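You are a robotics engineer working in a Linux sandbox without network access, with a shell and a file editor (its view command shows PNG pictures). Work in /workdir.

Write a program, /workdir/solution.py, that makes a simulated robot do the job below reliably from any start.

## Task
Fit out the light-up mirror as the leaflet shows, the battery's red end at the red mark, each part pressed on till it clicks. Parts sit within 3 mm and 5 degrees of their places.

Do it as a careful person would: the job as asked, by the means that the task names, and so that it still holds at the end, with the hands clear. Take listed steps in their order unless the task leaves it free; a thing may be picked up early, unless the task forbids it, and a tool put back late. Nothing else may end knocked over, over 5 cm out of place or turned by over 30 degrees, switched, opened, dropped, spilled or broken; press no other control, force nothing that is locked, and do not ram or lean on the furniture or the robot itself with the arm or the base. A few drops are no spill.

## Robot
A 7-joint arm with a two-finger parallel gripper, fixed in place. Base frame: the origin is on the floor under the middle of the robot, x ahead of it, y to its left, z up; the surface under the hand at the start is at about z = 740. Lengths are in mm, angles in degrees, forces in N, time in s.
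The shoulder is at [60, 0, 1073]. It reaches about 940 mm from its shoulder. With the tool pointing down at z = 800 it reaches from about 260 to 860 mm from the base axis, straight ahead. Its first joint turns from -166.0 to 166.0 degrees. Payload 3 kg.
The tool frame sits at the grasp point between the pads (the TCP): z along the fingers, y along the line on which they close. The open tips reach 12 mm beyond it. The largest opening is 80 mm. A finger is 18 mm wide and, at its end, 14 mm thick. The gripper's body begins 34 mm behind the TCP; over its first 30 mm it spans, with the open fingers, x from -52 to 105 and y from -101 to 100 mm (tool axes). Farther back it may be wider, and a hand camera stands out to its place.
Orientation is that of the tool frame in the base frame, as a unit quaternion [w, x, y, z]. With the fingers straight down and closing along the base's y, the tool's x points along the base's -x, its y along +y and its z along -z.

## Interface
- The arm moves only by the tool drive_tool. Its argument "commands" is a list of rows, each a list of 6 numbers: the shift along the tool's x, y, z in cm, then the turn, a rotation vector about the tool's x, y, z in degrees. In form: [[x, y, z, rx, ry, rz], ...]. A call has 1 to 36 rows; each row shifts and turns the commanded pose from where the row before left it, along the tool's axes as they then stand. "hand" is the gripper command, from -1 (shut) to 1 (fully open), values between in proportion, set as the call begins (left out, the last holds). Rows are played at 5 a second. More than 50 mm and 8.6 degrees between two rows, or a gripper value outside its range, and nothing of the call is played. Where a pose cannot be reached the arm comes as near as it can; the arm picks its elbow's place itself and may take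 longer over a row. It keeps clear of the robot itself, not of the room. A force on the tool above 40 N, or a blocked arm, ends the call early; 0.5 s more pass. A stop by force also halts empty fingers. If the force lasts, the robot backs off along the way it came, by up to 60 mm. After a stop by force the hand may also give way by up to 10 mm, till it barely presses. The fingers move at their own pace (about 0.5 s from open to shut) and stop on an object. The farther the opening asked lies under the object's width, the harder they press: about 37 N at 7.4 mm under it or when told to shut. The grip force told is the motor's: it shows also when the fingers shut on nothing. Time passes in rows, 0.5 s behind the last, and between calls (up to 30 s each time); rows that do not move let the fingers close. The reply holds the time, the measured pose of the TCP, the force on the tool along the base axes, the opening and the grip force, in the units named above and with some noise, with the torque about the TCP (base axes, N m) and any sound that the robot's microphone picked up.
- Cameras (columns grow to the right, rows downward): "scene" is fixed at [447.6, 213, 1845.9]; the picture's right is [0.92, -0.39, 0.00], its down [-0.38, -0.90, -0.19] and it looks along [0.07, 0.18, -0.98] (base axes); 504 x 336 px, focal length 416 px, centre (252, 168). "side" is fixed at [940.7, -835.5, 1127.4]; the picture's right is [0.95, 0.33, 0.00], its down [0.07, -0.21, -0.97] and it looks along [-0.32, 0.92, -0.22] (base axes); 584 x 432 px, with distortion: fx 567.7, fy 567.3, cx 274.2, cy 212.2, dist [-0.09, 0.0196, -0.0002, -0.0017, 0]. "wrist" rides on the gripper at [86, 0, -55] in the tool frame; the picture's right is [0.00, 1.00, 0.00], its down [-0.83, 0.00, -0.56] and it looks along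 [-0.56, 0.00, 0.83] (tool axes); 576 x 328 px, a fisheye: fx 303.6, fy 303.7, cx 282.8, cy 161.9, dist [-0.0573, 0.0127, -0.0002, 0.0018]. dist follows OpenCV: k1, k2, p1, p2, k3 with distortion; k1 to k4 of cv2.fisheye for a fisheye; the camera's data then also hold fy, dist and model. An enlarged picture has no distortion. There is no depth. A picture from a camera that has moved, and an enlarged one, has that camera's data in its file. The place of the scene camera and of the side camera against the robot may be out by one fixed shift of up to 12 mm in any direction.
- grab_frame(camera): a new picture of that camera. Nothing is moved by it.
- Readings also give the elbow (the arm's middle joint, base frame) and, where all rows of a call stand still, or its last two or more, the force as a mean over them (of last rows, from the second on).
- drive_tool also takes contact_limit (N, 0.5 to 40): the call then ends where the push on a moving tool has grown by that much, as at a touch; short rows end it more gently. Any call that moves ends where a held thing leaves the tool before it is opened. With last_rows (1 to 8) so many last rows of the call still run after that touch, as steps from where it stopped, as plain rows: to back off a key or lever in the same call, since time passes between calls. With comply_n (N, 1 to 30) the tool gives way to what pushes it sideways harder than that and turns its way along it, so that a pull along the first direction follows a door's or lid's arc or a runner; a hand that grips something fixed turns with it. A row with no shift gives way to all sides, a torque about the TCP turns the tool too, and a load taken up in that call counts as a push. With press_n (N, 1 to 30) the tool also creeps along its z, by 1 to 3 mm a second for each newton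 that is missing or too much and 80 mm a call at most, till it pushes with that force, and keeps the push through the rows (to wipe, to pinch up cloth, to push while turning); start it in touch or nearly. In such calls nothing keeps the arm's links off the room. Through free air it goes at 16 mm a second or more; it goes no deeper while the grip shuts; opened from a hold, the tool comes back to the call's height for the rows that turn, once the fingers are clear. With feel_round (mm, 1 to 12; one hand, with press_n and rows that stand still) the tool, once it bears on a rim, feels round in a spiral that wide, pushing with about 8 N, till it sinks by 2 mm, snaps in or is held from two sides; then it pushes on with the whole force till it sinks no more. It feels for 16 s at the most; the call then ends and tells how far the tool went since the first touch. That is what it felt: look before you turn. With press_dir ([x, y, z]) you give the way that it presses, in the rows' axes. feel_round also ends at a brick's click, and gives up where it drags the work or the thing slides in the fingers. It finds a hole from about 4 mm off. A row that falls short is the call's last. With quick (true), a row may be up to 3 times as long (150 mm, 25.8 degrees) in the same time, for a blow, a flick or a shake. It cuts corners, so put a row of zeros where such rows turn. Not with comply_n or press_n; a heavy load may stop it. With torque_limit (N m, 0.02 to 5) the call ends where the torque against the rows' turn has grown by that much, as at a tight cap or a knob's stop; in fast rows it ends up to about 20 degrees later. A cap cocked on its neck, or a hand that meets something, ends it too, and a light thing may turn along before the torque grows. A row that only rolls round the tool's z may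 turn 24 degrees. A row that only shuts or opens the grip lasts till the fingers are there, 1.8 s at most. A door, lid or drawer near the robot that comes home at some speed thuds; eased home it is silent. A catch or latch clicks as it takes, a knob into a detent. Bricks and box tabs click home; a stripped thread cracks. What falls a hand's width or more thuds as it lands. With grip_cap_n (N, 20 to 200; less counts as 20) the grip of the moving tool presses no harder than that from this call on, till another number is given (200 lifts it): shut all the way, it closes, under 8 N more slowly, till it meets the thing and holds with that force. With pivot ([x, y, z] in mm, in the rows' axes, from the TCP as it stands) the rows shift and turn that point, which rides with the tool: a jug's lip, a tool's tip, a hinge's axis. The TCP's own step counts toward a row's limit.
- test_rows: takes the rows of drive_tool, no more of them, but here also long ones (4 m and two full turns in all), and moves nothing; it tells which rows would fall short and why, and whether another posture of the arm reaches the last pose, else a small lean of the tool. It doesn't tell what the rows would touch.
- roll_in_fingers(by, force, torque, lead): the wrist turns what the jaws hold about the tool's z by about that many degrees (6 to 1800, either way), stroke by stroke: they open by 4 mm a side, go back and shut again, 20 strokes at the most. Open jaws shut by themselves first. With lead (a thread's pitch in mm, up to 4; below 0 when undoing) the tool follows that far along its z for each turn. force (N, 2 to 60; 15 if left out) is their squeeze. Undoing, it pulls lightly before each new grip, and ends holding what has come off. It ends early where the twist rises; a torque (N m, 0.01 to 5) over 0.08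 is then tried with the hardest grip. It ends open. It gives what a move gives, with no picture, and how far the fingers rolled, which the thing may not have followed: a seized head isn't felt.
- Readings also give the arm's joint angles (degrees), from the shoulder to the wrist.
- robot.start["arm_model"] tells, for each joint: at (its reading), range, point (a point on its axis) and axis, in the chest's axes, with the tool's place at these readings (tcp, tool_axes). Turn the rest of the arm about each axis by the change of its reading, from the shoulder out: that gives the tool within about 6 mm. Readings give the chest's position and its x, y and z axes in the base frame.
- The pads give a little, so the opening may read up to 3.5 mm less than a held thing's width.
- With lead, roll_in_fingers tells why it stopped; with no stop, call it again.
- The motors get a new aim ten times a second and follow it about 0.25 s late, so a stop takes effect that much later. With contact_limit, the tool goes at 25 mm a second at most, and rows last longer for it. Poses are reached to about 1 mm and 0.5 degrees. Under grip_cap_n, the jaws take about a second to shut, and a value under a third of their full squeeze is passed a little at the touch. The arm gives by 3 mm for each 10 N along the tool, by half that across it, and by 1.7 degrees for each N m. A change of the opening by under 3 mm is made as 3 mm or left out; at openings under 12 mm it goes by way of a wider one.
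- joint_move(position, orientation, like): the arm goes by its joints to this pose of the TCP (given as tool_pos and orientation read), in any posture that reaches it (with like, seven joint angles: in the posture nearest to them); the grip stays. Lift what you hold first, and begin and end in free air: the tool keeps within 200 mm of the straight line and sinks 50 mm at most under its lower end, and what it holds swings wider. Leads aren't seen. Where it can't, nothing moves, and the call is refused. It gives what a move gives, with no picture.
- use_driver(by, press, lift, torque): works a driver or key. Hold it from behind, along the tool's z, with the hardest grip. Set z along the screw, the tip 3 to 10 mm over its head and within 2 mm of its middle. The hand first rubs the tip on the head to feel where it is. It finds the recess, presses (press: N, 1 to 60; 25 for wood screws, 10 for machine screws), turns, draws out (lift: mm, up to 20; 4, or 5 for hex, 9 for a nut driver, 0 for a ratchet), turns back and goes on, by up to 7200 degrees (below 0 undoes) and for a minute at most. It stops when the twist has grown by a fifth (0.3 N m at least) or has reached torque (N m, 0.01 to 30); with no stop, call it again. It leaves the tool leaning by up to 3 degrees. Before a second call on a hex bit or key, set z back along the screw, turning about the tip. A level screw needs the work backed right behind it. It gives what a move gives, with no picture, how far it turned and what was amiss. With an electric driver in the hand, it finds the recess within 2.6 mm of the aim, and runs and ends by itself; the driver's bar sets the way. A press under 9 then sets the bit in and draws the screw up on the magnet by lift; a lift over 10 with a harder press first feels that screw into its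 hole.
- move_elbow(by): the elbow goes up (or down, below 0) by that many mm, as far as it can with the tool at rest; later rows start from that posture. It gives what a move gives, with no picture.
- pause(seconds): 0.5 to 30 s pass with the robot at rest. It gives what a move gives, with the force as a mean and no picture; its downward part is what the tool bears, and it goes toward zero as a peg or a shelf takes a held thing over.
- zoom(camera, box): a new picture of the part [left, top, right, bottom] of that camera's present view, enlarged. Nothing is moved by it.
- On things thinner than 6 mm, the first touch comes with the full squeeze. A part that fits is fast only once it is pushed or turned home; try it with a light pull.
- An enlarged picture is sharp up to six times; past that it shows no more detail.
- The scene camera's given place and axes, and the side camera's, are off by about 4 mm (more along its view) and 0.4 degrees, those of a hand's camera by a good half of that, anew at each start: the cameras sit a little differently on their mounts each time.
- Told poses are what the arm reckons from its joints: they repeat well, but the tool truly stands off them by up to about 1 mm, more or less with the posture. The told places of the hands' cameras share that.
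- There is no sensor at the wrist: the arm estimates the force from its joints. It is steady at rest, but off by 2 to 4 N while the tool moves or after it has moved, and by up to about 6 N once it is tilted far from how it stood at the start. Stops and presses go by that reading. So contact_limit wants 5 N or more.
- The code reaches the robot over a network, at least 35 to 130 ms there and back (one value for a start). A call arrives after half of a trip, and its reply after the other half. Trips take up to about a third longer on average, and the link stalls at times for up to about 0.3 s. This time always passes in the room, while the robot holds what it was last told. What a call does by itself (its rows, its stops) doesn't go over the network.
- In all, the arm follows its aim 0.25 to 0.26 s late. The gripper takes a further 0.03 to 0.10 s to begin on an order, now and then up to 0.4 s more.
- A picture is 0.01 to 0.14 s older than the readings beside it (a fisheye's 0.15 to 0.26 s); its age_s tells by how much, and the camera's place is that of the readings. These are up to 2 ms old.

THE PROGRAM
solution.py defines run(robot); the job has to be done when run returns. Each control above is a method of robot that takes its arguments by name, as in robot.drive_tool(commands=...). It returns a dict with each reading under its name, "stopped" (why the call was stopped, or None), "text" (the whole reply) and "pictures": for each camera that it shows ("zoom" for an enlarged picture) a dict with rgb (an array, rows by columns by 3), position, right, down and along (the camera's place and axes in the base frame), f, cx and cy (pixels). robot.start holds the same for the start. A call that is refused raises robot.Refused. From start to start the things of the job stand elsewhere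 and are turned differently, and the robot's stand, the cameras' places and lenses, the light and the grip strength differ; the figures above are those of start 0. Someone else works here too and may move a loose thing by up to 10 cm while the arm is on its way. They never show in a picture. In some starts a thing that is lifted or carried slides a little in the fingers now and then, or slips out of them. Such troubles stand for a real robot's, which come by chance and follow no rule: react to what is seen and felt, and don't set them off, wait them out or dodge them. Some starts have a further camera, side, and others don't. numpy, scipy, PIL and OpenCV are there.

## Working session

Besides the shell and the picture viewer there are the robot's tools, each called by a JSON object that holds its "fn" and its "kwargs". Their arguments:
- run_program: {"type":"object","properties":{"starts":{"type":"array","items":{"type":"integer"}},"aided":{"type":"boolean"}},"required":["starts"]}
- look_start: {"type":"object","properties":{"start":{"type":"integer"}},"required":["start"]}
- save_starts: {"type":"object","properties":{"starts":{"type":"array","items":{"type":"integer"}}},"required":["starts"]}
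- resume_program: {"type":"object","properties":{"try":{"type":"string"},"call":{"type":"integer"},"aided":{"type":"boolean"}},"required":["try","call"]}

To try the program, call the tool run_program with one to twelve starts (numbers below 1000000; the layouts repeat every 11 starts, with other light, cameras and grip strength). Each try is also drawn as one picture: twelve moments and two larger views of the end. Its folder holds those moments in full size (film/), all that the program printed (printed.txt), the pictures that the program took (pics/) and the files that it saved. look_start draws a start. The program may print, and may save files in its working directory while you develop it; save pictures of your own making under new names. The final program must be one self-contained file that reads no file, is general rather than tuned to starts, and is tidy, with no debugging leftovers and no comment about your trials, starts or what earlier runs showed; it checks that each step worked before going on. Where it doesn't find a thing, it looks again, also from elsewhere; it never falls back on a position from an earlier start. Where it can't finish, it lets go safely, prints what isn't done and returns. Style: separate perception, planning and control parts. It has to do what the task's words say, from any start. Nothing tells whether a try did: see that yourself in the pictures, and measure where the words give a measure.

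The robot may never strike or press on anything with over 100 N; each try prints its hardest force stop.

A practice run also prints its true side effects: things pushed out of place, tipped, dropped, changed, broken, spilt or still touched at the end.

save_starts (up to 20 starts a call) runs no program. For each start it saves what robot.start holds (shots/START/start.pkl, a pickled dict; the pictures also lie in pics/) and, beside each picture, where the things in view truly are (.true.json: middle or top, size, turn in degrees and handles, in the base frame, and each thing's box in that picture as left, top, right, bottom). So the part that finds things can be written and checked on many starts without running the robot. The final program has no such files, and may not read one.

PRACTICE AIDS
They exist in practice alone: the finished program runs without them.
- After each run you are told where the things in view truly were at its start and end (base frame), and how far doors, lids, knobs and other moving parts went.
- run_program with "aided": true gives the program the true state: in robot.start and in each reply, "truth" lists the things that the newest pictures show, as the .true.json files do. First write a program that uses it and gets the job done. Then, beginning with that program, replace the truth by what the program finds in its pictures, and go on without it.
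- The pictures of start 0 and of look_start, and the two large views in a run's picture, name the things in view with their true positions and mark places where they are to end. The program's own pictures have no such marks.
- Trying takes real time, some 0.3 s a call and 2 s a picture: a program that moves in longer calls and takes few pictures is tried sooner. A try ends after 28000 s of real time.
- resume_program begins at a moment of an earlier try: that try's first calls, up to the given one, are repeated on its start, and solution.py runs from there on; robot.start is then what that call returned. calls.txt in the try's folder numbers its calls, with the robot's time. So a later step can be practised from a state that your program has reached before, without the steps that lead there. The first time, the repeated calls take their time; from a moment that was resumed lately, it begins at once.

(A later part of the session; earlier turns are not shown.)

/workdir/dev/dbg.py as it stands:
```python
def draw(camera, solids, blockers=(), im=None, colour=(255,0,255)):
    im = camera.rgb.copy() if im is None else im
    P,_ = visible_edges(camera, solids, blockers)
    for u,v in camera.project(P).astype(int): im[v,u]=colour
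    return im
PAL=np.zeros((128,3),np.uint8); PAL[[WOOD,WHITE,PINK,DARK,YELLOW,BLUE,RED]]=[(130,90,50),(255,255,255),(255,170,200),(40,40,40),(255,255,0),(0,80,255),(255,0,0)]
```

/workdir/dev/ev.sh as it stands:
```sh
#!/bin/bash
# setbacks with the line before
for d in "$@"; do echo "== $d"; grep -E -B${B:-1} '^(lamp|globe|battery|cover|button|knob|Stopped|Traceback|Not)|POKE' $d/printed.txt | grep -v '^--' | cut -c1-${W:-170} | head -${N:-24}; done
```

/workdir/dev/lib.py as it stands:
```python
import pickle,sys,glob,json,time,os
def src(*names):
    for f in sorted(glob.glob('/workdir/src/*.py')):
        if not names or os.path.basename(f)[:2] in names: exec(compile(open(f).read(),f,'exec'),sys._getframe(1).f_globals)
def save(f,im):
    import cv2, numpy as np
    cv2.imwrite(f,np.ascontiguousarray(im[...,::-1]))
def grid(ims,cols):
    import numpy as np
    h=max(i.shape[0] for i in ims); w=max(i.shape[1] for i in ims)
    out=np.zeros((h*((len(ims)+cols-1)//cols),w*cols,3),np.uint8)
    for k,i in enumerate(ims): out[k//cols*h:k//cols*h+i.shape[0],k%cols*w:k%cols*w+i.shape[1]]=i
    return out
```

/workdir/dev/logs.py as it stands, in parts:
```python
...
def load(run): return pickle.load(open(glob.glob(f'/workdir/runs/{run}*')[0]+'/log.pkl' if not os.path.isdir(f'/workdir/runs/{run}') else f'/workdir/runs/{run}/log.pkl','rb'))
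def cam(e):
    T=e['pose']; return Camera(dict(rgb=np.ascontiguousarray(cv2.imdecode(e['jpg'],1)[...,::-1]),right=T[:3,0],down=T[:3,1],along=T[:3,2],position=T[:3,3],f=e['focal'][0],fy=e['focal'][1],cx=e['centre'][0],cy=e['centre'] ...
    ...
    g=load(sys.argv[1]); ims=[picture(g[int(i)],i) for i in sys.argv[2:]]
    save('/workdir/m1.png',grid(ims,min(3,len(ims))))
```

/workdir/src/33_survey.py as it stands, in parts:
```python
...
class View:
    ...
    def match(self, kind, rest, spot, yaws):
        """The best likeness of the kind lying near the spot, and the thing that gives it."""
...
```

{"fn": "run_program", "kwargs": {"starts": [0,1,2,3,4,5]}}

```text
start 0: the program ran to its end; ended at 1397 s after 645 calls; force stops 1, the hardest at 43 N; side effects: none; picture: runs/021_start0/film.png
truly, at the start (base frame, mm): mirror frame middle [490.0, 362.0, 759.0], turned -45.0 degrees; plug-in lamp middle [826.0, 284.0, 748.0], turned -123.0 degrees; frosted globe middle [182.0, 628.0, 758.0], turned -36.0 degrees; plug-in lamp middle [799.0, 314.0, 748.0], turned 9.0 degrees; frosted globe middle [448.0, 645.0, 758.0], turned -162.0 degrees; plug-in lamp middle [789.0, 258.0, 748.0], turned 116.0 degrees; frosted globe middle [424.0, 569.0, 758.0], turned -65.0 degrees; plug-in lamp middle [875.0, 145.0, 748.0], turned 33.0 degrees; frosted globe middle [264.0, 482.0, 758.0], turned 39.0 degrees; plug-in lamp middle [628.0, 143.0, 748.0], turned -24.0 degrees; frosted globe middle [118.0, 519.0, 758.0], turned -45.0 degrees; plug-in lamp middle [756.0, 383.0, 748.0], turned -46.0 degrees; frosted globe middle [525.0, 593.0, 758.0], turned 107.0 degrees; plug-in lamp middle [800.0, 0.0, 748.0], turned -99.0 degrees; frosted globe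 middle [347.0, 595.0, 758.0], turned -106.0 degrees; plug-in lamp middle [886.0, 214.0, 748.0], turned 39.0 degrees
truly, at the end (base frame, mm): mirror frame middle [490.0, 361.0, 759.0], turned -45.0 degrees; plug-in lamp middle [480.0, 514.0, 782.0], turned -12.0 degrees; frosted globe middle [589.0, 404.0, 789.0], turned -46.0 degrees; plug-in lamp middle [589.0, 404.0, 782.0], turned -11.0 degrees; frosted globe middle [534.0, 459.0, 789.0], turned -75.0 degrees; plug-in lamp middle [591.0, 298.0, 782.0], turned 17.0 degrees; frosted globe middle [376.0, 412.0, 789.0], turned -60.0 degrees; plug-in lamp middle [539.0, 247.0, 782.0], turned -16.0 degrees; frosted globe middle [428.0, 463.0, 789.0], turned -60.0 degrees; plug-in lamp middle [643.0, 349.0, 782.0], turned -14.0 degrees; frosted globe middle [643.0, 349.0, 789.0], turned -90.0 degrees; plug-in lamp middle [376.0, 412.0, 782.0], turned -16.0 degrees; frosted globe middle [539.0, 247.0, 789.0], turned -90.0 degrees; plug-in lamp middle [428.0, 463.0, 782.0], turned 14.0 degrees; frosted globe middle [591.0, 298.0, 789.0], turned -90.0 degrees; plug-in lamp middle [534.0, 459.0, 782.0], turned 3.0 degrees
                                                                                                                                                                                                                                                                                                                                                                                                                                                                                                                                                                                                                                                                                                                                                                                                                                                                                                                                                                                                                                                                                                                                                                                                                                                     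                                                                                                                                                                                                                                                                                                                                                                                                                                                                                                                                                                                                                                                                                                                                                                                                                                                                                                                                                                                                                                                                                                                                                                                                                                                                                                      
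END fitted 20 sim 1397 real 1672 cpu 90

start 1: the program ran to its end; ended at 1377 s after 637 calls; force stops 0; side effects: none; picture: runs/021_start1/film.png
truly, at the start (base frame, mm): mirror frame middle [483.0, 350.0, 759.0], turned -116.0 degrees; plug-in lamp middle [541.0, 46.0, 748.0], turned 152.0 degrees; frosted globe middle [259.0, 443.0, 758.0], turned 133.0 degrees; plug-in lamp middle [832.0, 87.0, 748.0], turned 158.0 degrees; frosted globe middle [414.0, 592.0, 758.0], turned 24.0 degrees; plug-in lamp middle [848.0, 258.0, 748.0], turned -179.0 degrees; frosted globe middle [169.0, 660.0, 758.0], turned -45.0 degrees; plug-in lamp middle [658.0, -53.0, 748.0], turned 40.0 degrees; frosted globe middle [291.0, 526.0, 758.0], turned 153.0 degrees; plug-in lamp middle [630.0, 33.0, 748.0], turned 31.0 degrees; frosted globe middle [325.0, 606.0, 758.0], turned -52.0 degrees; plug-in lamp middle [592.0, 166.0, 748.0], turned 93.0 degrees; frosted globe middle [165.0, 466.0, 758.0], turned -33.0 degrees; plug-in lamp middle [601.0, 88.0, 748.0], turned -82.0 degrees; frosted globe middle [356.0, 680.0, 758.0], turned 126.0 degrees; plug-in lamp middle [705.0, -33.0, 748.0], turned -137.0 degrees
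truly, at the end (base frame, mm): mirror frame middle [483.0, 350.0, 759.0], turned -117.0 degrees; plug-in lamp middle [456.0, 235.0, 782.0], turned -27.0 degrees; frosted globe middle [456.0, 235.0, 789.0], turned -102.0 degrees; plug-in lamp middle [555.0, 271.0, 782.0], turned 19.0 degrees; frosted globe middle [390.0, 267.0, 789.0], turned -28.0 degrees; plug-in lamp middle [521.0, 202.0, 782.0], turned -13.0 degrees; frosted globe middle [521.0, 202.0, 789.0], turned -116.0 degrees; plug-in lamp middle [494.0, 475.0, 782.0], turned 19.0 degrees; frosted globe middle [625.0, 410.0, 789.0], turned -101.0 degrees; plug-in lamp middle [390.0, 267.0, 782.0], turned 8.0 degrees; frosted globe middle [559.0, 442.0, 789.0], turned -87.0 degrees; plug-in lamp middle [625.0, 410.0, 782.0], turned -39.0 degrees; frosted globe middle [590.0, 341.0, 789.0], turned -117.0 degrees; plug-in lamp middle [559.0, 442.0, 782.0], turned -28.0 degrees; frosted globe middle [555.0, 271.0, 789.0], turned -117.0 degrees; plug-in lamp middle [590.0, 341.0, 782.0], turned 35.0 degrees
                                                                                                                                                                                                                                                                                                                                                                                                                                                                                                                                                                                                                                                                                                                                                                                                                                                                                                                                                                                                                                                                                                                                                                                                                                                                                                                                                                     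                                                                                                                                                                                                                                                                                                                                                                                                                                                                                                                                                                                                                                                                                                                                                                                                                                                                                                                                                                                                                                                                                                                                                                                     
END fitted 20 sim 1377 real 1652 cpu 109

start 2: the program ran to its end; ended at 1342 s after 632 calls; force stops 0; side effects: none; picture: runs/021_start2/film.png
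truly, at the start (base frame, mm): mirror frame middle [409.0, 447.0, 759.0], turned 46.0 degrees; plug-in lamp middle [646.0, 486.0, 748.0], turned -53.0 degrees; frosted globe middle [616.0, 547.0, 758.0], turned 172.0 degrees; plug-in lamp middle [464.0, 260.0, 748.0], turned -55.0 degrees; frosted globe middle [358.0, 692.0, 758.0], turned -136.0 degrees; plug-in lamp middle [617.0, 154.0, 748.0], turned 79.0 degrees; frosted globe middle [115.0, 816.0, 758.0], turned 62.0 degrees; plug-in lamp middle [572.0, 211.0, 748.0], turned 11.0 degrees; frosted globe middle [450.0, 698.0, 758.0], turned -3.0 degrees; plug-in lamp middle [728.0, 128.0, 748.0], turned 141.0 degrees; frosted globe middle [202.0, 628.0, 758.0], turned -29.0 degrees; plug-in lamp middle [522.0, 314.0, 748.0], turned 133.0 degrees; frosted globe middle [255.0, 577.0, 758.0], turned 178.0 degrees; plug-in lamp middle [601.0, 349.0, 748.0], turned 98.0 degrees; frosted globe middle [168.0, 755.0, 758.0], turned -57.0 degrees; plug-in lamp middle [508.0, 235.0, 748.0], turned 71.0 degrees
truly, at the end (base frame, mm): mirror frame middle [409.0, 445.0, 759.0], turned 46.0 degrees; plug-in lamp middle [362.0, 330.0, 782.0], turned -12.0 degrees; frosted globe middle [362.0, 330.0, 789.0], turned -60.0 degrees; plug-in lamp middle [418.0, 598.0, 782.0], turned 19.0 degrees; frosted globe middle [309.0, 381.0, 789.0], turned -44.0 degrees; plug-in lamp middle [310.0, 487.0, 782.0], turned 76.0 degrees; frosted globe middle [523.0, 497.0, 789.0], turned -75.0 degrees; plug-in lamp middle [309.0, 381.0, 782.0], turned 14.0 degrees; frosted globe middle [310.0, 487.0, 789.0], turned -59.0 degrees; plug-in lamp middle [364.0, 543.0, 782.0], turned 30.0 degrees; frosted globe middle [418.0, 598.0, 789.0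], turned -75.0 degrees; plug-in lamp middle [470.0, 547.0, 782.0], turned -11.0 degrees; frosted globe middle [257.0, 431.0, 789.0], turned -59.0 degrees; plug-in lamp middle [523.0, 497.0, 782.0], turned 2.0 degrees; frosted globe middle [470.0, 547.0, 789.0], turned -74.0 degrees; plug-in lamp middle [257.0, 431.0, 782.0], turned 31.0 degrees
                                                                                                                                                                                                                                                                                                                                                                                                                                                                                                                                                                                                                                                                                                                                                                                                                                                                                                                                                                                                                                                                                                                                                                                                                                                                                                                                                                                                                                                                                                                                                                                                                                                                                                                                                                                                                                                                                                                                                                                                                                                                                                                                    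                                                                                                                                                                                                                                                                                                                                                                                                                       
END fitted 20 sim 1342 real 1634 cpu 83

start 3: the program ran to its end; ended at 1340 s after 626 calls; force stops 0; side effects: none; picture: runs/021_start3/film.png
truly, at the start (base frame, mm): mirror frame middle [416.0, 292.0, 759.0], turned -34.0 degrees; plug-in lamp middle [493.0, 37.0, 748.0], turned -8.0 degrees; frosted globe middle [370.0, 535.0, 763.0], turned -40.0 degrees; plug-in lamp middle [569.0, 82.0, 748.0], turned -99.0 degrees; frosted globe middle [530.0, 488.0, 758.0], turned -154.0 degrees; plug-in lamp middle [583.0, 409.0, 748.0], turned 14.0 degrees; frosted globe middle [303.0, 719.0, 758.0], turned 99.0 degrees; plug-in lamp middle [611.0, 143.0, 748.0], turned 166.0 degrees; frosted globe middle [309.0, 558.0, 758.0], turned 143.0 degrees; plug-in lamp middle [877.0, 227.0, 748.0], turned 41.0 degrees; frosted globe middle [346.0, 626.0, 758.0], turned 156.0 degrees; plug-in lamp middle [873.0, 135.0, 748.0], turned 165.0 degrees; frosted globe middle [453.0, 569.0, 758.0], turned 80.0 degrees; plug-in lamp middle [652.0, 359.0, 748.0], turned -11.0 degrees; frosted globe middle [280.0, 467.0, 758.0], turned -116.0 degrees; plug-in lamp middle [642.0, 95.0, 748.0], turned 59.0 degrees
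truly, at the end (base frame, mm): mirror frame middle [416.0, 291.0, 759.0], turned -34.0 degrees; plug-in lamp middle [487.0, 189.0, 782.0], turned 133.0 degrees; frosted globe middle [487.0, 189.0, 789.0], turned -133.0 degrees; plug-in lamp middle [438.0, 396.0, 782.0], turned -5.0 degrees; frosted globe middle [294.0, 317.0, 789.0], turned -122.0 degrees; plug-in lamp middle [294.0, 317.0, 782.0], turned -2.0 degrees; frosted globe middle [503.0, 353.0, 789.0], turned -33.0 degrees; plug-in lamp middle [334.0, 378.0, 782.0], turned 27.0 degrees; frosted globe middle [438.0, 396.0, 789.0], turned -64.0 degrees; plug-in lamp middle [503.0, 353.0, 782.0], turned 11.0 degrees; frosted globe middle [374.0, 439.0, 789.0], turned -93.0 degrees; plug-in lamp middle [568.0, 310.0, 782.0], turned 29.0 degrees; frosted globe middle [527.0, 250.0, 789.0], turned -93.0 degrees; plug-in lamp middle [374.0, 439.0, 782.0], turned 13.0 degrees; frosted globe middle [334.0, 378.0, 789.0], turned -48.0 degrees; plug-in lamp middle [527.0, 250.0, 782.0], turned 14.0 degrees
                                                                                                                                                                                                                                                                                                                                                                                                                                                                                                                                                                                                                                                                                                                                                                                                                                                                                                                                                                                                                                                                                                                                                                                                                                                                                                                                                                           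                                                                                                                                                                                                                                                                                                                                                                                                                                                                                                                                                                                                                                                                                                                                                                                                                                                                                                                                                                                                                                                                                                                                                                               
END fitted 20 sim 1340 real 1650 cpu 104

start 4: the program ran to its end; ended at 1467 s after 703 calls; force stops 0; side effects: none; picture: runs/021_start4/film.png
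truly, at the start (base frame, mm): mirror frame middle [396.0, 396.0, 759.0], turned -45.0 degrees; plug-in lamp middle [625.0, 141.0, 748.0], turned -113.0 degrees; frosted globe middle [485.0, 563.0, 758.0], turned -51.0 degrees; plug-in lamp middle [808.0, 314.0, 748.0], turned 49.0 degrees; frosted globe middle [222.0, 604.0, 758.0], turned -108.0 degrees; plug-in lamp middle [556.0, 523.0, 748.0], turned -126.0 degrees; frosted globe middle [111.0, 678.0, 758.0], turned -126.0 degrees; plug-in lamp middle [536.0, 8.0, 748.0], turned 143.0 degrees; frosted globe middle [258.0, 811.0, 758.0], turned -97.0 degrees; plug-in lamp middle [733.0, 299.0, 748.0], turned 86.0 degrees; frosted globe middle [199.0, 515.0, 758.0], turned -177.0 degrees; plug-in lamp middle [474.0, 183.0, 748.0], turned -132.0 degrees; frosted globe middle [318.0, 634.0, 758.0], turned -57.0 degrees; plug-in lamp middle [788.0, 156.0, 748.0], turned -116.0 degrees; frosted globe middle [305.0, 236.0, 758.0], turned -29.0 degrees; plug-in lamp middle [631.0, 72.0, 748.0], turned -151.0 degrees
truly, at the end (base frame, mm): mirror frame middle [395.0, 396.0, 759.0], turned -45.0 degrees; plug-in lamp middle [332.0, 497.0, 782.0], turned 30.0 degrees; frosted globe middle [496.0, 333.0, 789.0], turned 177.0 degrees; plug-in lamp middle [548.0, 385.0, 782.0], turned 26.0 degrees; frosted globe middle [493.0, 440.0, 789.0], turned -75.0 degrees; plug-in lamp middle [280.0, 445.0, 782.0], turned 92.0 degrees; frosted globe middle [383.0, 549.0, 789.0], turned -45.0 degrees; plug-in lamp middle [493.0, 440.0, 782.0], turned 29.0 degrees; frosted globe middle [548.0, 385.0, 789.0], turned -75.0 degrees; plug-in lamp middle [496.0, 333.0, 782.0], turned 32.0 degrees; frosted globe middle [445.0,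 282.0, 789.0], turned -75.0 degrees; plug-in lamp middle [445.0, 282.0, 782.0], turned 13.0 degrees; frosted globe middle [332.0, 497.0, 789.0], turned -60.0 degrees; plug-in lamp middle [438.0, 495.0, 782.0], turned 15.0 degrees; frosted globe middle [280.0, 445.0, 789.0], turned -60.0 degrees; plug-in lamp middle [383.0, 549.0, 782.0], turned 45.0 degrees
                                                                                                                                                                                                                                                                                                                                                                                                                                                                                                                                                                                                                                                                                                                                                                                                                                                                                                                                                                                                                                                                                                                                                                                                                                                                                                                                                                                                                                                                                                                                                                                                                                                                                                                                                                                                                                                                                                                                                                                                                                                                                                                       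                                                                                                                                                                                                                                                                                                                                                                                                                                   
END fitted 20 sim 1467 real 1809 cpu 120

start 5: the program ran to its end; ended at 1407 s after 671 calls; force stops 0; side effects: none; picture: runs/021_start5/film.png
truly, at the start (base frame, mm): mirror frame middle [461.0, 399.0, 759.0], turned -142.0 degrees; plug-in lamp middle [814.0, 137.0, 748.0], turned 6.0 degrees; frosted globe middle [74.0, 689.0, 758.0], turned 166.0 degrees; plug-in lamp middle [479.0, 18.0, 748.0], turned 13.0 degrees; frosted globe middle [264.0, 571.0, 758.0], turned -159.0 degrees; plug-in lamp middle [577.0, 159.0, 748.0], turned 31.0 degrees; frosted globe middle [212.0, 479.0, 758.0], turned -167.0 degrees; plug-in lamp middle [398.0, 121.0, 748.0], turned 13.0 degrees; frosted globe middle [156.0, 387.0, 758.0], turned 66.0 degrees; plug-in lamp middle [665.0, 18.0, 748.0], turned -32.0 degrees; frosted globe middle [152.0, 611.0, 758.0], turned -29.0 degrees; plug-in lamp middle [570.0, -7.0, 748.0], turned 92.0 degrees; frosted globe middle [396.0, 754.0, 758.0], turned -114.0 degrees; plug-in lamp middle [530.0, 179.0, 748.0], turned 162.0 degrees; frosted globe middle [351.0, 600.0, 758.0], turned 34.0 degrees; plug-in lamp middle [498.0, 124.0, 748.0], turned 86.0 degrees
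truly, at the end (base frame, mm): mirror frame middle [462.0, 398.0, 759.0], turned -142.0 degrees; plug-in lamp middle [554.0, 343.0, 782.0], turned -7.0 degrees; frosted globe middle [615.0, 390.0, 789.0], turned -82.0 degrees; plug-in lamp middle [431.0, 248.0, 782.0], turned -22.0 degrees; frosted globe middle [431.0, 248.0, 789.0], turned -82.0 degrees; plug-in lamp middle [526.0, 506.0, 782.0], turned -23.0 degrees; frosted globe middle [386.0, 306.0, 789.0], turned -52.0 degrees; plug-in lamp middle [342.0, 364.0, 782.0], turned 7.0 degrees; frosted globe middle [492.0, 295.0, 789.0], turned -82.0 degrees; plug-in lamp middle [492.0, 295.0, 782.0], turned 139.0 degrees; frosted globe middle [554.0, 343.0, 789.0], turned -83.0 degrees; plug-in lamp middle [386.0, 306.0, 782.0], turned 23.0 degrees; frosted globe middle [526.0, 506.0, 789.0], turned -82.0 degrees; plug-in lamp middle [615.0, 390.0, 782.0], turned -22.0 degrees; frosted globe middle [342.0, 364.0, 789.0], turned -68.0 degrees; plug-in lamp middle [570.0, 448.0, 782.0], turned -24.0 degrees
                                                                                                                                                                                                                                                                                                                                                                                                                                                                                                                                                                                                                                                                                                                                                                                                                                                                                                                                                                                                                                                                                                                                                                                                                                                                                                                                                                         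                                                                                                                                                                                                                                                                                                                                                                                                                                                                                                                                                                                                                                                                                                                                                                                                                                                                                                                                                                                                                                                                                                                                                                                 
END fitted 20 sim 1407 real 1763 cpu 103
```

```bash
cd /workdir && B=2 dev/ev.sh runs/021_start*; grep -n -E "NOROUTE|passed its limit" runs/021_start*/printed.txt | cut -c1-260; echo; tail -42 runs/021_start0/printed.txt | cut -c1-150 | grep -v '^ *$'
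```

```text
== runs/021_start0
== runs/021_start1
     {'contact_limit': 30} [1.2, 0.6, -2.5] F [-1.7, 0.7, 25.3] gap 14.4 snap 
  NOROUTE 34 [30.0, 66.0, 23.0, 54.0, -3.0, 98.0, -151.0] [501.0, 476.0, 824.0] [737.0, -1.0, 823.0]
lamp: the arm did not get there
== runs/021_start2
== runs/021_start3
     {'contact_limit': 30} [0.4, 0.1, 0.3] F [-2.9, 1.7, 0.9] gap 14.6 snap stop
  #23 examine lamp 0 [498.3, 43.2] moved [2.1, 4.5, 0.0] 20 q0.00
lamp: the part is not where it was seen
== runs/021_start4
t401 pick lamp [600.0, 52.0] pitch -50 gap 29 cost 1.3 -> (39, 100, 38.0)
   gap 14.5 30.8
lamp: the part has shifted in the fingers
  #44 examine globe 0 [484.6, 562.8] moved [-0.8, -0.2, 0.0] 0 q0.87
t704 pick globe [485.0, 563.0] pitch -0 gap 52 cost 3.6 -> [702.0, 97.0]
globe: the fingers did not close on the part
== runs/021_start5
  #29 examine lamp 0 [665.7, 17.5] moved [0.9, -0.8, 0.0] 5 q0.84
t432 pick lamp [666.0, 17.0] pitch -0 gap 29 cost 2.6 -> [702.0, -3.0]
lamp: the fingers did not close on the part
runs/021_start1/printed.txt:85:  NOROUTE 34 [30.0, 66.0, 23.0, 54.0, -3.0, 98.0, -151.0] [501.0, 476.0, 824.0] [737.0, -1.0, 823.0]

t1190 pick battery [587.0, 189.0] pitch -15 gap 67 cost 1.6 -> (0, -100, 17.0)
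   gap 53.1 37.1
  #71 frame [-1.1, 0.5, -0.6] [0.0, 0.0, 0.2] q0.87
  #72 held [-0.7, -0.3, -1.0] [-0.0, 0.0, -0.0] q0.87
     {'contact_limit': 8} [-0.3, -0.4, 12.7] F [-3.1, 1.1, -0.4] gap 53.1  
     {'contact_limit': 7} [-0.4, -0.7, 5.1] F [-1.9, 1.2, -0.4] gap 53.1  stop
     {'contact_limit': 15} [-0.5, -0.4, 1.6] F [0.6, 2.6, -6.1] gap 53.1  stop
     {'contact_limit': 30} [-0.5, -0.5, -0.7] F [-2.5, 1.9, -1.2] gap 53.1 snap stop
  #73 examine cover 0 [731.4, 74.8] moved [-1.4, 2.0, 0.0] 0 q0.68
t1235 pick cover [731.0, 75.0] pitch -15 gap 48 cost 1.8 -> (0, -100, 26.0)
   gap 34.9 37.2
  #74 frame [-0.2, -0.2, -0.4] [0.0, 0.0, 0.2] q0.67
  #75 held [0.3, 0.0, -1.1] [0.0, -0.0, 0.0] q0.67
     {'contact_limit': 8} [0.2, -0.4, 18.0] F [-2.9, 1.8, -1.7] gap 34.9  
     {'contact_limit': 7} [-0.8, -0.4, 0.7] F [-0.7, -1.2, 0.6] gap 34.9  
     {'contact_limit': 30} [-1.6, 0.2, -0.6] F [-0.7, -0.8, -1.5] gap 34.9 snap stop
  #76 examine button 0 [666.9, 281.4] moved [-0.5, -0.3, 0.0] 0 q0.83
t1281 pick button [667.0, 281.0] pitch -0 gap 31 cost 1.3 -> (-105, -100, 26.0)
   gap 16.6 36.9
  #77 frame [0.0, -0.4, 0.7] [0.0, 0.0, 0.4] q0.79
  #78 held [-0.8, 0.3, 0.0] [-0.0, -4.4, -0.0] q0.91
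     {'contact_limit': 8} [0.3, -0.7, 13.8] F [-0.6, 0.5, 0.4] gap 16.6  
     {'contact_limit': 7} [-0.2, 0.0, 6.7] F [-1.7, 2.9, -1.5] gap 16.6  stop
     {'contact_limit': 15} [-0.2, 0.3, 0.6] F [-4.4, -2.8, 6.9] gap 16.6  
     {'contact_limit': 30} [0.7, 0.5, -2.9] F [-3.1, 1.0, -1.8] gap 16.3 snap stop
  #79 examine knob 0 [688.6, 174.3] moved [-0.4, 0.3, 0.0] 0 q0.66
t1333 pick knob [689.0, 174.0] pitch -0 gap 37 cost 1.2 -> (105, -100, 26.0)
   gap 22.4 37.2
  #80 frame [0.3, 0.1, 0.3] [0.0, 0.0, -0.1] q0.85
  #81 held [-1.6, 0.1, -1.4] [0.0, -0.0, 0.0] q0.79
     {'contact_limit': 8} [-0.0, -1.1, 15.2] F [-3.1, 0.8, -2.0] gap 22.4  
     {'contact_limit': 7} [-0.0, 0.6, 10.3] F [-1.5, 3.0, -1.1] gap 22.4  stop
     {'contact_limit': 15} [1.1, -0.2, 8.4] F [-1.9, 2.5, -2.5] gap 22.4  stop
  #82 frame [0.7, 0.1, 0.4] [0.0, 0.0, -0.1] q0.86
  #83 held [-2.4, 0.4, -0.5] [0.0, 6.5, 0.0] q0.79
  #84 frame [-0.8, 0.2, 0.1] [0.0, 0.0, 0.2] q0.77
  #85 held [-0.4, 0.3, -0.3] [-0.0, 0.0, -0.0] q0.82
     {'contact_limit': 8} [-0.8, 0.5, 16.1] F [-0.7, 3.3, -0.8] gap 22.4  
     {'contact_limit': 7} [-1.3, -0.1, 0.7] F [0.8, 2.0, 3.4] gap 22.4  
     {'contact_limit': 30} [-1.9, -0.1, -2.3] F [0.2, 1.6, -1.3] gap 22.4 snap stop
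END fitted 20 sim 1397 real 1672 cpu 90
```

View /workdir/runs/021_start0/film.png

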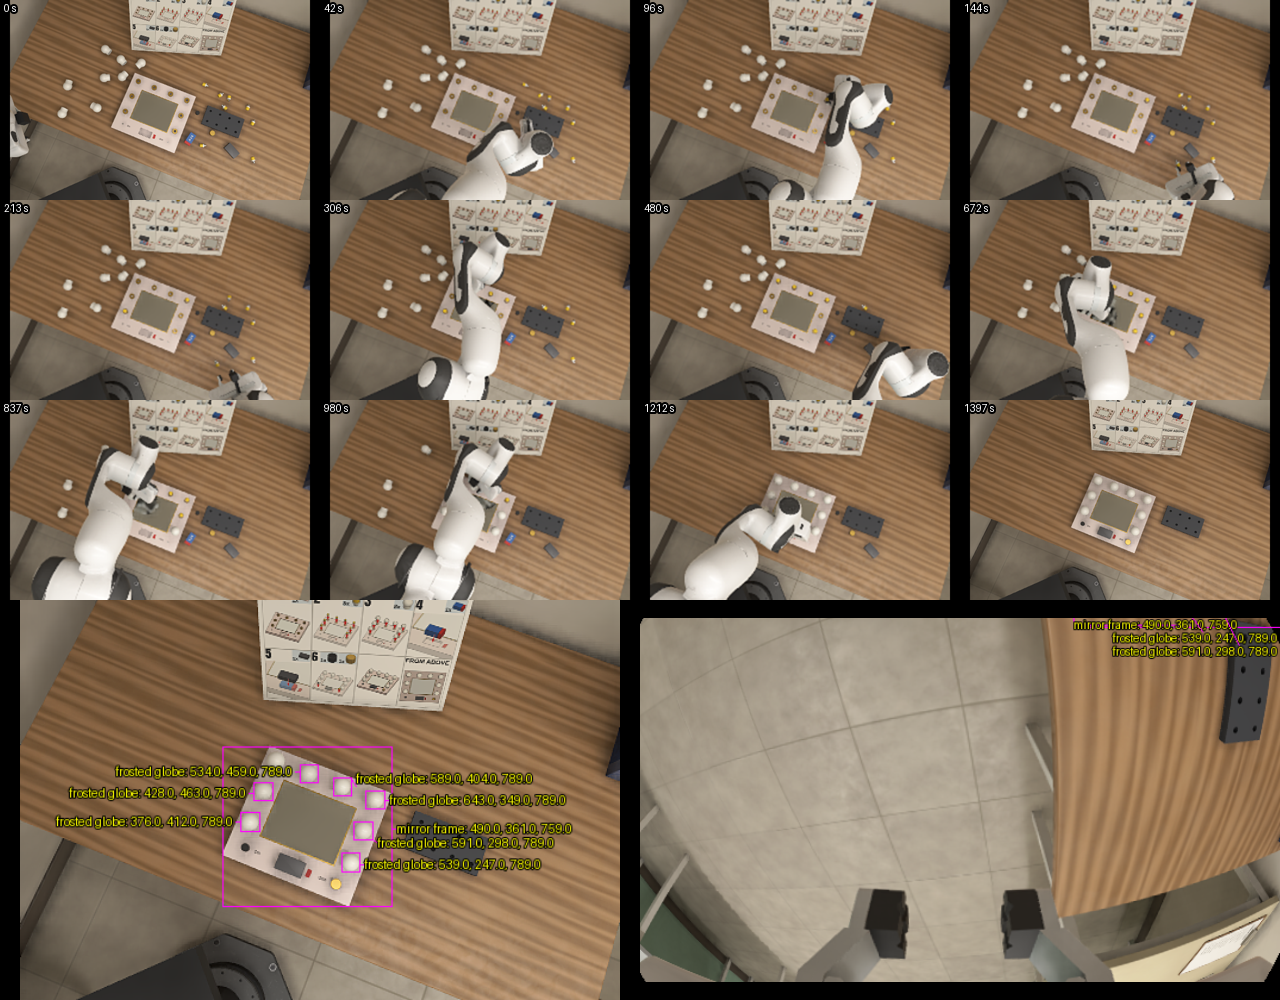

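```bash
cd /workdir && grep -A4 "did not close" runs/021_start4/printed.txt runs/021_start5/printed.txt | cut -c1-170; cd dev; cat > t13.py <<'E'
from logs import *
ims=[]
for run in sys.argv[1:]:
    g=load(run)
    i=[i for i,e in enumerate(g) if e['tag']=='held' and e['kind']=='cover'][0]
    im=cam(g[i-1]).rgb.copy(); cv2.putText(im,run,(5,20),0,.7,(255,0,255),2); ims.append(cv2.resize(im,(400,400),interpolation=cv2.INTER_AREA))
save('/workdir/m1.png',grid(ims,3 if len(ims)<7 else 4))
E
python t13.py 021_start{0,1,2,3,4,5}; python -c "
import json;d=json.load(open(__import__('glob').glob('/workdir/shots/0/pics/*scene.true.json')[0]));print(len(d) if isinstance(d,list) else d.keys())"
```

```text
runs/021_start4/printed.txt:globe: the fingers did not close on the part
runs/021_start4/printed.txt-  #45 survey True [0, 7, 1, 1, 1, 1] odd [] [395.8, 395.9, 753.0]
runs/021_start4/printed.txt-  #46 examine globe 0 [199.4, 514.4] moved [0.0, -0.3, 0.0] 1 q0.77
runs/021_start4/printed.txt-t736 pick globe [199.0, 514.0] pitch -15 gap 52 cost 3.5 -> [47.0, 602.0]
runs/021_start4/printed.txt-   gap 37.2 31.2
--
runs/021_start5/printed.txt:lamp: the fingers did not close on the part
runs/021_start5/printed.txt-  #30 survey True [2, 8, 1, 1, 1, 1] odd [] [461.2, 399.1, 753.0]
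runs/021_start5/printed.txt-  #31 examine lamp 0 [619.6, 81.1] moved [0.3, -0.7, 0.0] 1 q0.83
runs/021_start5/printed.txt-t457 pick lamp [620.0, 81.0] pitch -0 gap 29 cost 2.8 -> [702.0, 47.0]
runs/021_start5/printed.txt-   gap 14.6 35.3
dict_keys(['time_s', 'things'])
```

View /workdir/m1.png

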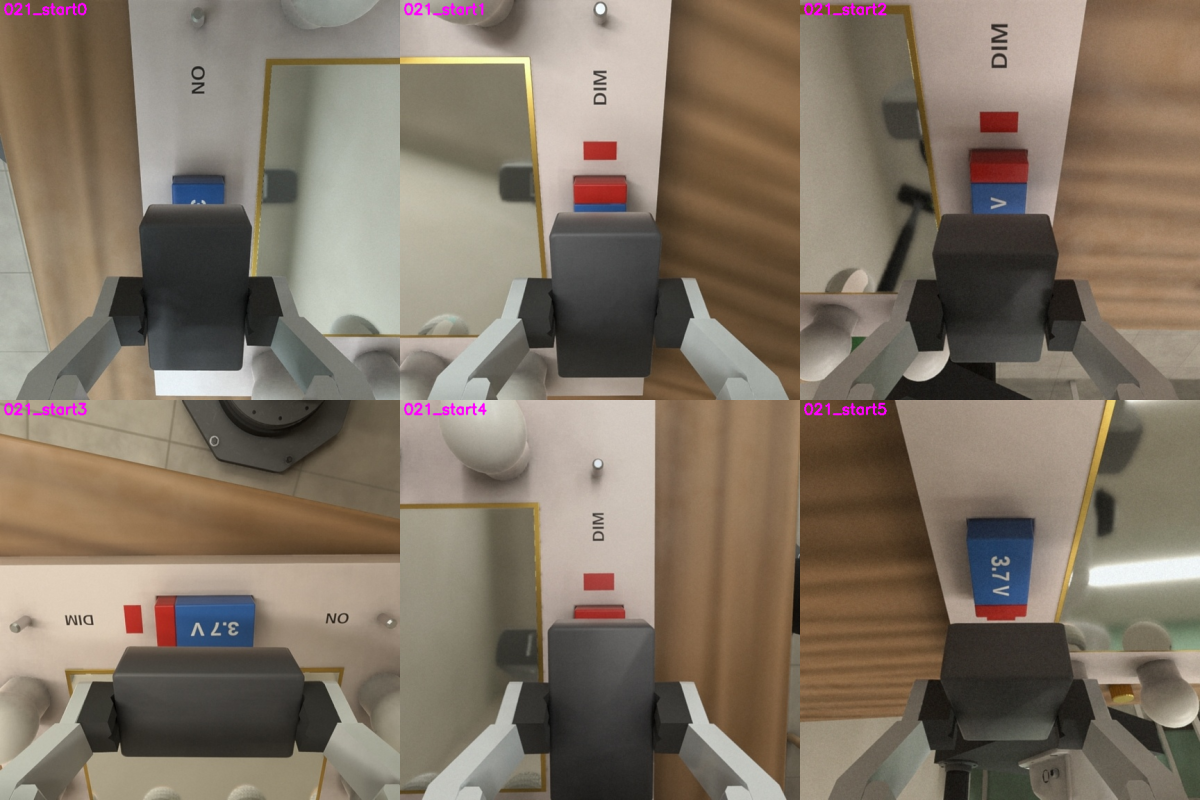

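```bash
cd /workdir/dev && cat > stats.py <<'E'
import re,sys,collections,numpy as np
D=collections.defaultdict(lambda: collections.defaultdict(list))
for run in sys.argv[1:]:
    kind=None; seat=False; lines=open(run+'/printed.txt').read().splitlines()
    for l in lines:
        m=re.match(r't\d+ pick (\w+).*cost ([\d.]+) -> (.)',l)
        if m: kind=m.group(1); seat=m.group(3)=='('; D[kind]['fit' if seat else 'relay'].append(float(m.group(2))); continue
        m=re.match(r'\s+#\d+ examine (\w+).* q([\d.]+)',l)
        if m: D[m.group(1)]['examine'].append(float(m.group(2))); continue
        m=re.match(r'\s+#\d+ (frame|held) (\[.*?\]) (\[.*?\]) q([\d.]+)',l)
        if m and kind:
            D[kind][m.group(1)].append(float(m.group(4))); v=eval(m.group(2)); r=eval(m.group(3))
            D[kind][m.group(1)+'_x'].append(v[0]); D[kind][m.group(1)+'_z'].append(v[2])
            if m.group(1)=='held': D[kind]['held_ry'].append(r[1])
            continue
        m=re.match(r"\s+\{'contact_limit': ([\d.]+)\} (\[.*?\]) F (\[.*?\]) gap \S+ (\S*)",l)
        if m and kind:
            v=eval(m.group(2)); lim=float(m.group(1))
            if abs(v[2])<60 and abs(v[0])<20:
                D[kind]['h%s'%(m.group(1) if lim<16 else 'P')].append(v[2])
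                if 'snap' in l: D[kind]['snap%s'%(m.group(1) if lim<16 else 'P')].append(v[2])
for k,d in D.items():
    print(k)
    for n,v in sorted(d.items()):
        print('   %-9s n=%-3d'%(n,len(v)), np.round(np.percentile(v,[0,10,50,90,100]),2).tolist(), ('stuck %d'%sum(np.array(v)>4) if n in('h7','h15') else ''))
E
python stats.py ../runs/021_start*
```

```text
lamp
   examine   n=93  [0.0, 0.76, 0.9, 0.96, 0.98] 
   fit       n=49  [1.3, 1.38, 1.4, 1.8, 3.7] 
   frame     n=48  [0.76, 0.81, 0.87, 0.91, 0.94] 
   frame_x   n=48  [-2.9, -1.3, -0.1, 0.83, 4.4] 
   frame_z   n=48  [-0.6, -0.13, 0.1, 0.4, 0.5] 
   h15       n=2   [1.7, 1.73, 1.85, 1.97, 2.0] stuck 0
   h7        n=48  [0.1, 0.97, 1.35, 1.9, 10.3] stuck 2
   h8        n=48  [13.0, 13.4, 13.95, 14.5, 14.8] 
   hP        n=48  [-4.2, -2.83, -1.3, 0.2, 0.8] 
   held      n=48  [0.78, 0.86, 0.91, 0.94, 0.96] 
   held_ry   n=48  [0.0, 0.0, -0.0, 0.0, 0.0] 
   held_x    n=48  [-0.1, 0.0, 0.1, 0.4, 0.7] 
   held_z    n=48  [-0.3, -0.13, -0.0, 0.13, 0.3] 
   relay     n=43  [2.4, 2.6, 3.4, 4.98, 6.4] 
   snapP     n=48  [-4.2, -2.83, -1.3, 0.2, 0.8] 
globe
   examine   n=91  [0.69, 0.72, 0.91, 0.98, 1.0] 
   fit       n=48  [0.3, 1.7, 1.8, 2.1, 3.8] 
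   frame     n=49  [0.71, 0.79, 0.87, 0.93, 0.95] 
   frame_x   n=49  [-1.7, -0.72, -0.1, 0.7, 1.0] 
   frame_z   n=49  [-0.9, -0.1, 0.2, 0.5, 0.7] 
   h15       n=2   [1.2, 1.36, 2.0, 2.64, 2.8] stuck 0
   h7        n=48  [0.3, 0.97, 1.4, 2.33, 11.4] stuck 2
   h8        n=48  [33.1, 33.5, 33.9, 34.43, 34.7] 
   hP        n=48  [-7.3, -4.9, -2.3, -0.07, 0.7] 
   held      n=49  [0.71, 0.81, 0.89, 0.97, 0.99] 
   held_ry   n=49  [-5.3, 0.0, 0.0, 0.0, 6.5] 
   held_x    n=49  [-0.3, -0.1, 0.0, 0.2, 0.7] 
   held_z    n=49  [-0.4, -0.1, 0.0, 0.0, 0.3] 
   relay     n=43  [2.9, 2.9, 3.6, 4.48, 6.0] 
   snapP     n=48  [-7.3, -4.9, -2.3, -0.07, 0.7] 
battery
   examine   n=6   [0.74, 0.76, 0.94, 1.0, 1.0] 
   fit       n=6   [0.5, 0.6, 0.85, 1.85, 2.1] 
   frame     n=13  [0.68, 0.71, 0.83, 0.87, 0.88] 
   frame_x   n=13  [-1.6, -1.3, -0.1, 1.52, 2.0] 
   frame_z   n=13  [-1.2, -1.18, -0.6, 1.9, 2.1] 
   h15       n=12  [-0.6, 0.47, 4.15, 5.99, 9.9] stuck 6
   h7        n=12  [4.5, 4.83, 6.15, 9.69, 10.6] stuck 12
   h8        n=12  [12.0, 12.25, 12.9, 13.29, 13.6] 
   hP        n=6   [-3.3, -2.95, -1.45, 0.9, 1.2] 
   held      n=13  [0.74, 0.76, 0.88, 1.0, 1.0] 
   held_ry   n=13  [0.0, 0.0, 0.0, -0.0, 0.0] 
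   held_x    n=13  [-2.2, -2.18, -0.7, 0.0, 0.0] 
   held_z    n=13  [-2.6, -2.2, -0.6, -0.0, 0.0] 
   snap15    n=2   [0.4, 0.57, 1.25, 1.93, 2.1] 
   snapP     n=4   [-3.3, -3.09, -2.4, -1.15, -0.7] 
cover
   examine   n=6   [0.65, 0.66, 0.7, 0.8, 0.83] 
   fit       n=6   [1.3, 1.5, 1.9, 2.2, 2.4] 
   frame     n=8   [0.66, 0.67, 0.84, 0.93, 0.93] 
   frame_x   n=8   [-1.2, -0.92, -0.75, 0.69, 1.6] 
   frame_z   n=8   [-1.5, -1.22, -0.6, -0.37, -0.3] 
   h15       n=2   [3.3, 3.89, 6.25, 8.61, 9.2] stuck 1
   h7        n=7   [0.6, 0.66, 1.8, 12.52, 13.0] stuck 2
   h8        n=7   [17.7, 17.76, 18.0, 18.54, 18.6] 
   hP        n=6   [-0.6, -0.6, -0.05, 0.65, 1.0] 
   held      n=8   [0.67, 0.67, 0.85, 0.89, 0.95] 
   held_ry   n=8   [0.0, 0.0, 0.0, 2.01, 6.7] 
   held_x    n=8   [-2.0, -1.44, -0.9, -0.05, 0.3] 
   held_z    n=8   [-1.6, -1.25, -0.3, 0.16, 0.3] 
   snapP     n=6   [-0.6, -0.6, -0.05, 0.65, 1.0] 
button
   examine   n=6   [0.7, 0.7, 0.74, 0.8, 0.83] 
   fit       n=6   [0.3, 0.3, 0.95, 2.05, 2.8] 
   frame     n=9   [0.73, 0.74, 0.79, 0.81, 0.83] 
   frame_x   n=9   [-1.1, -0.78, 0.1, 1.12, 1.2] 
   frame_z   n=9   [-0.3, -0.3, 0.2, 0.62, 0.7] 
   h15       n=4   [-0.1, 0.11, 0.6, 1.23, 1.5] stuck 0
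   h7        n=6   [0.2, 1.25, 7.0, 7.6, 7.7] stuck 4
   h8        n=6   [13.3, 13.55, 14.0, 14.4, 14.5] 
   hP        n=6   [-4.6, -3.75, -2.55, -0.6, 0.9] 
   held      n=9   [0.76, 0.78, 0.91, 0.98, 1.0] 
   held_ry   n=9   [-30.3, -9.58, 0.0, 4.74, 23.7] 
   held_x    n=9   [-7.8, -3.8, -0.8, 0.44, 1.8] 
   held_z    n=9   [-1.6, -1.12, -0.1, 0.28, 0.6] 
   snapP     n=6   [-4.6, -3.75, -2.55, -0.6, 0.9] 
knob
   examine   n=6   [0.55, 0.57, 0.6, 0.64, 0.66] 
   fit       n=6   [0.3, 0.6, 1.25, 1.6, 1.9] 
   frame     n=15  [0.67, 0.72, 0.79, 0.89, 0.89] 
   frame_x   n=15  [-0.9, -0.8, 0.6, 1.4, 1.7] 
   frame_z   n=15  [-0.7, -0.22, 0.3, 0.46, 0.7] 
   h15       n=5   [0.9, 2.3, 8.4, 9.76, 10.2] stuck 4
   h7        n=10  [-0.2, 0.61, 4.75, 10.3, 10.3] stuck 5
   h8        n=10  [15.2, 15.65, 15.95, 16.11, 16.2] 
   hP        n=6   [-4.7, -3.7, -2.15, 0.3, 0.7] 
   held      n=15  [0.66, 0.67, 0.77, 0.8, 0.82] 
   held_ry   n=15  [-29.7, -5.74, 0.0, 10.64, 20.8] 
   held_x    n=15  [-6.4, -3.02, -0.4, 0.2, 1.1] 
   held_z    n=15  [-2.7, -1.76, -0.1, 0.2, 0.2] 
   snapP     n=6   [-4.7, -3.7, -2.15, 0.3, 0.7] 
```

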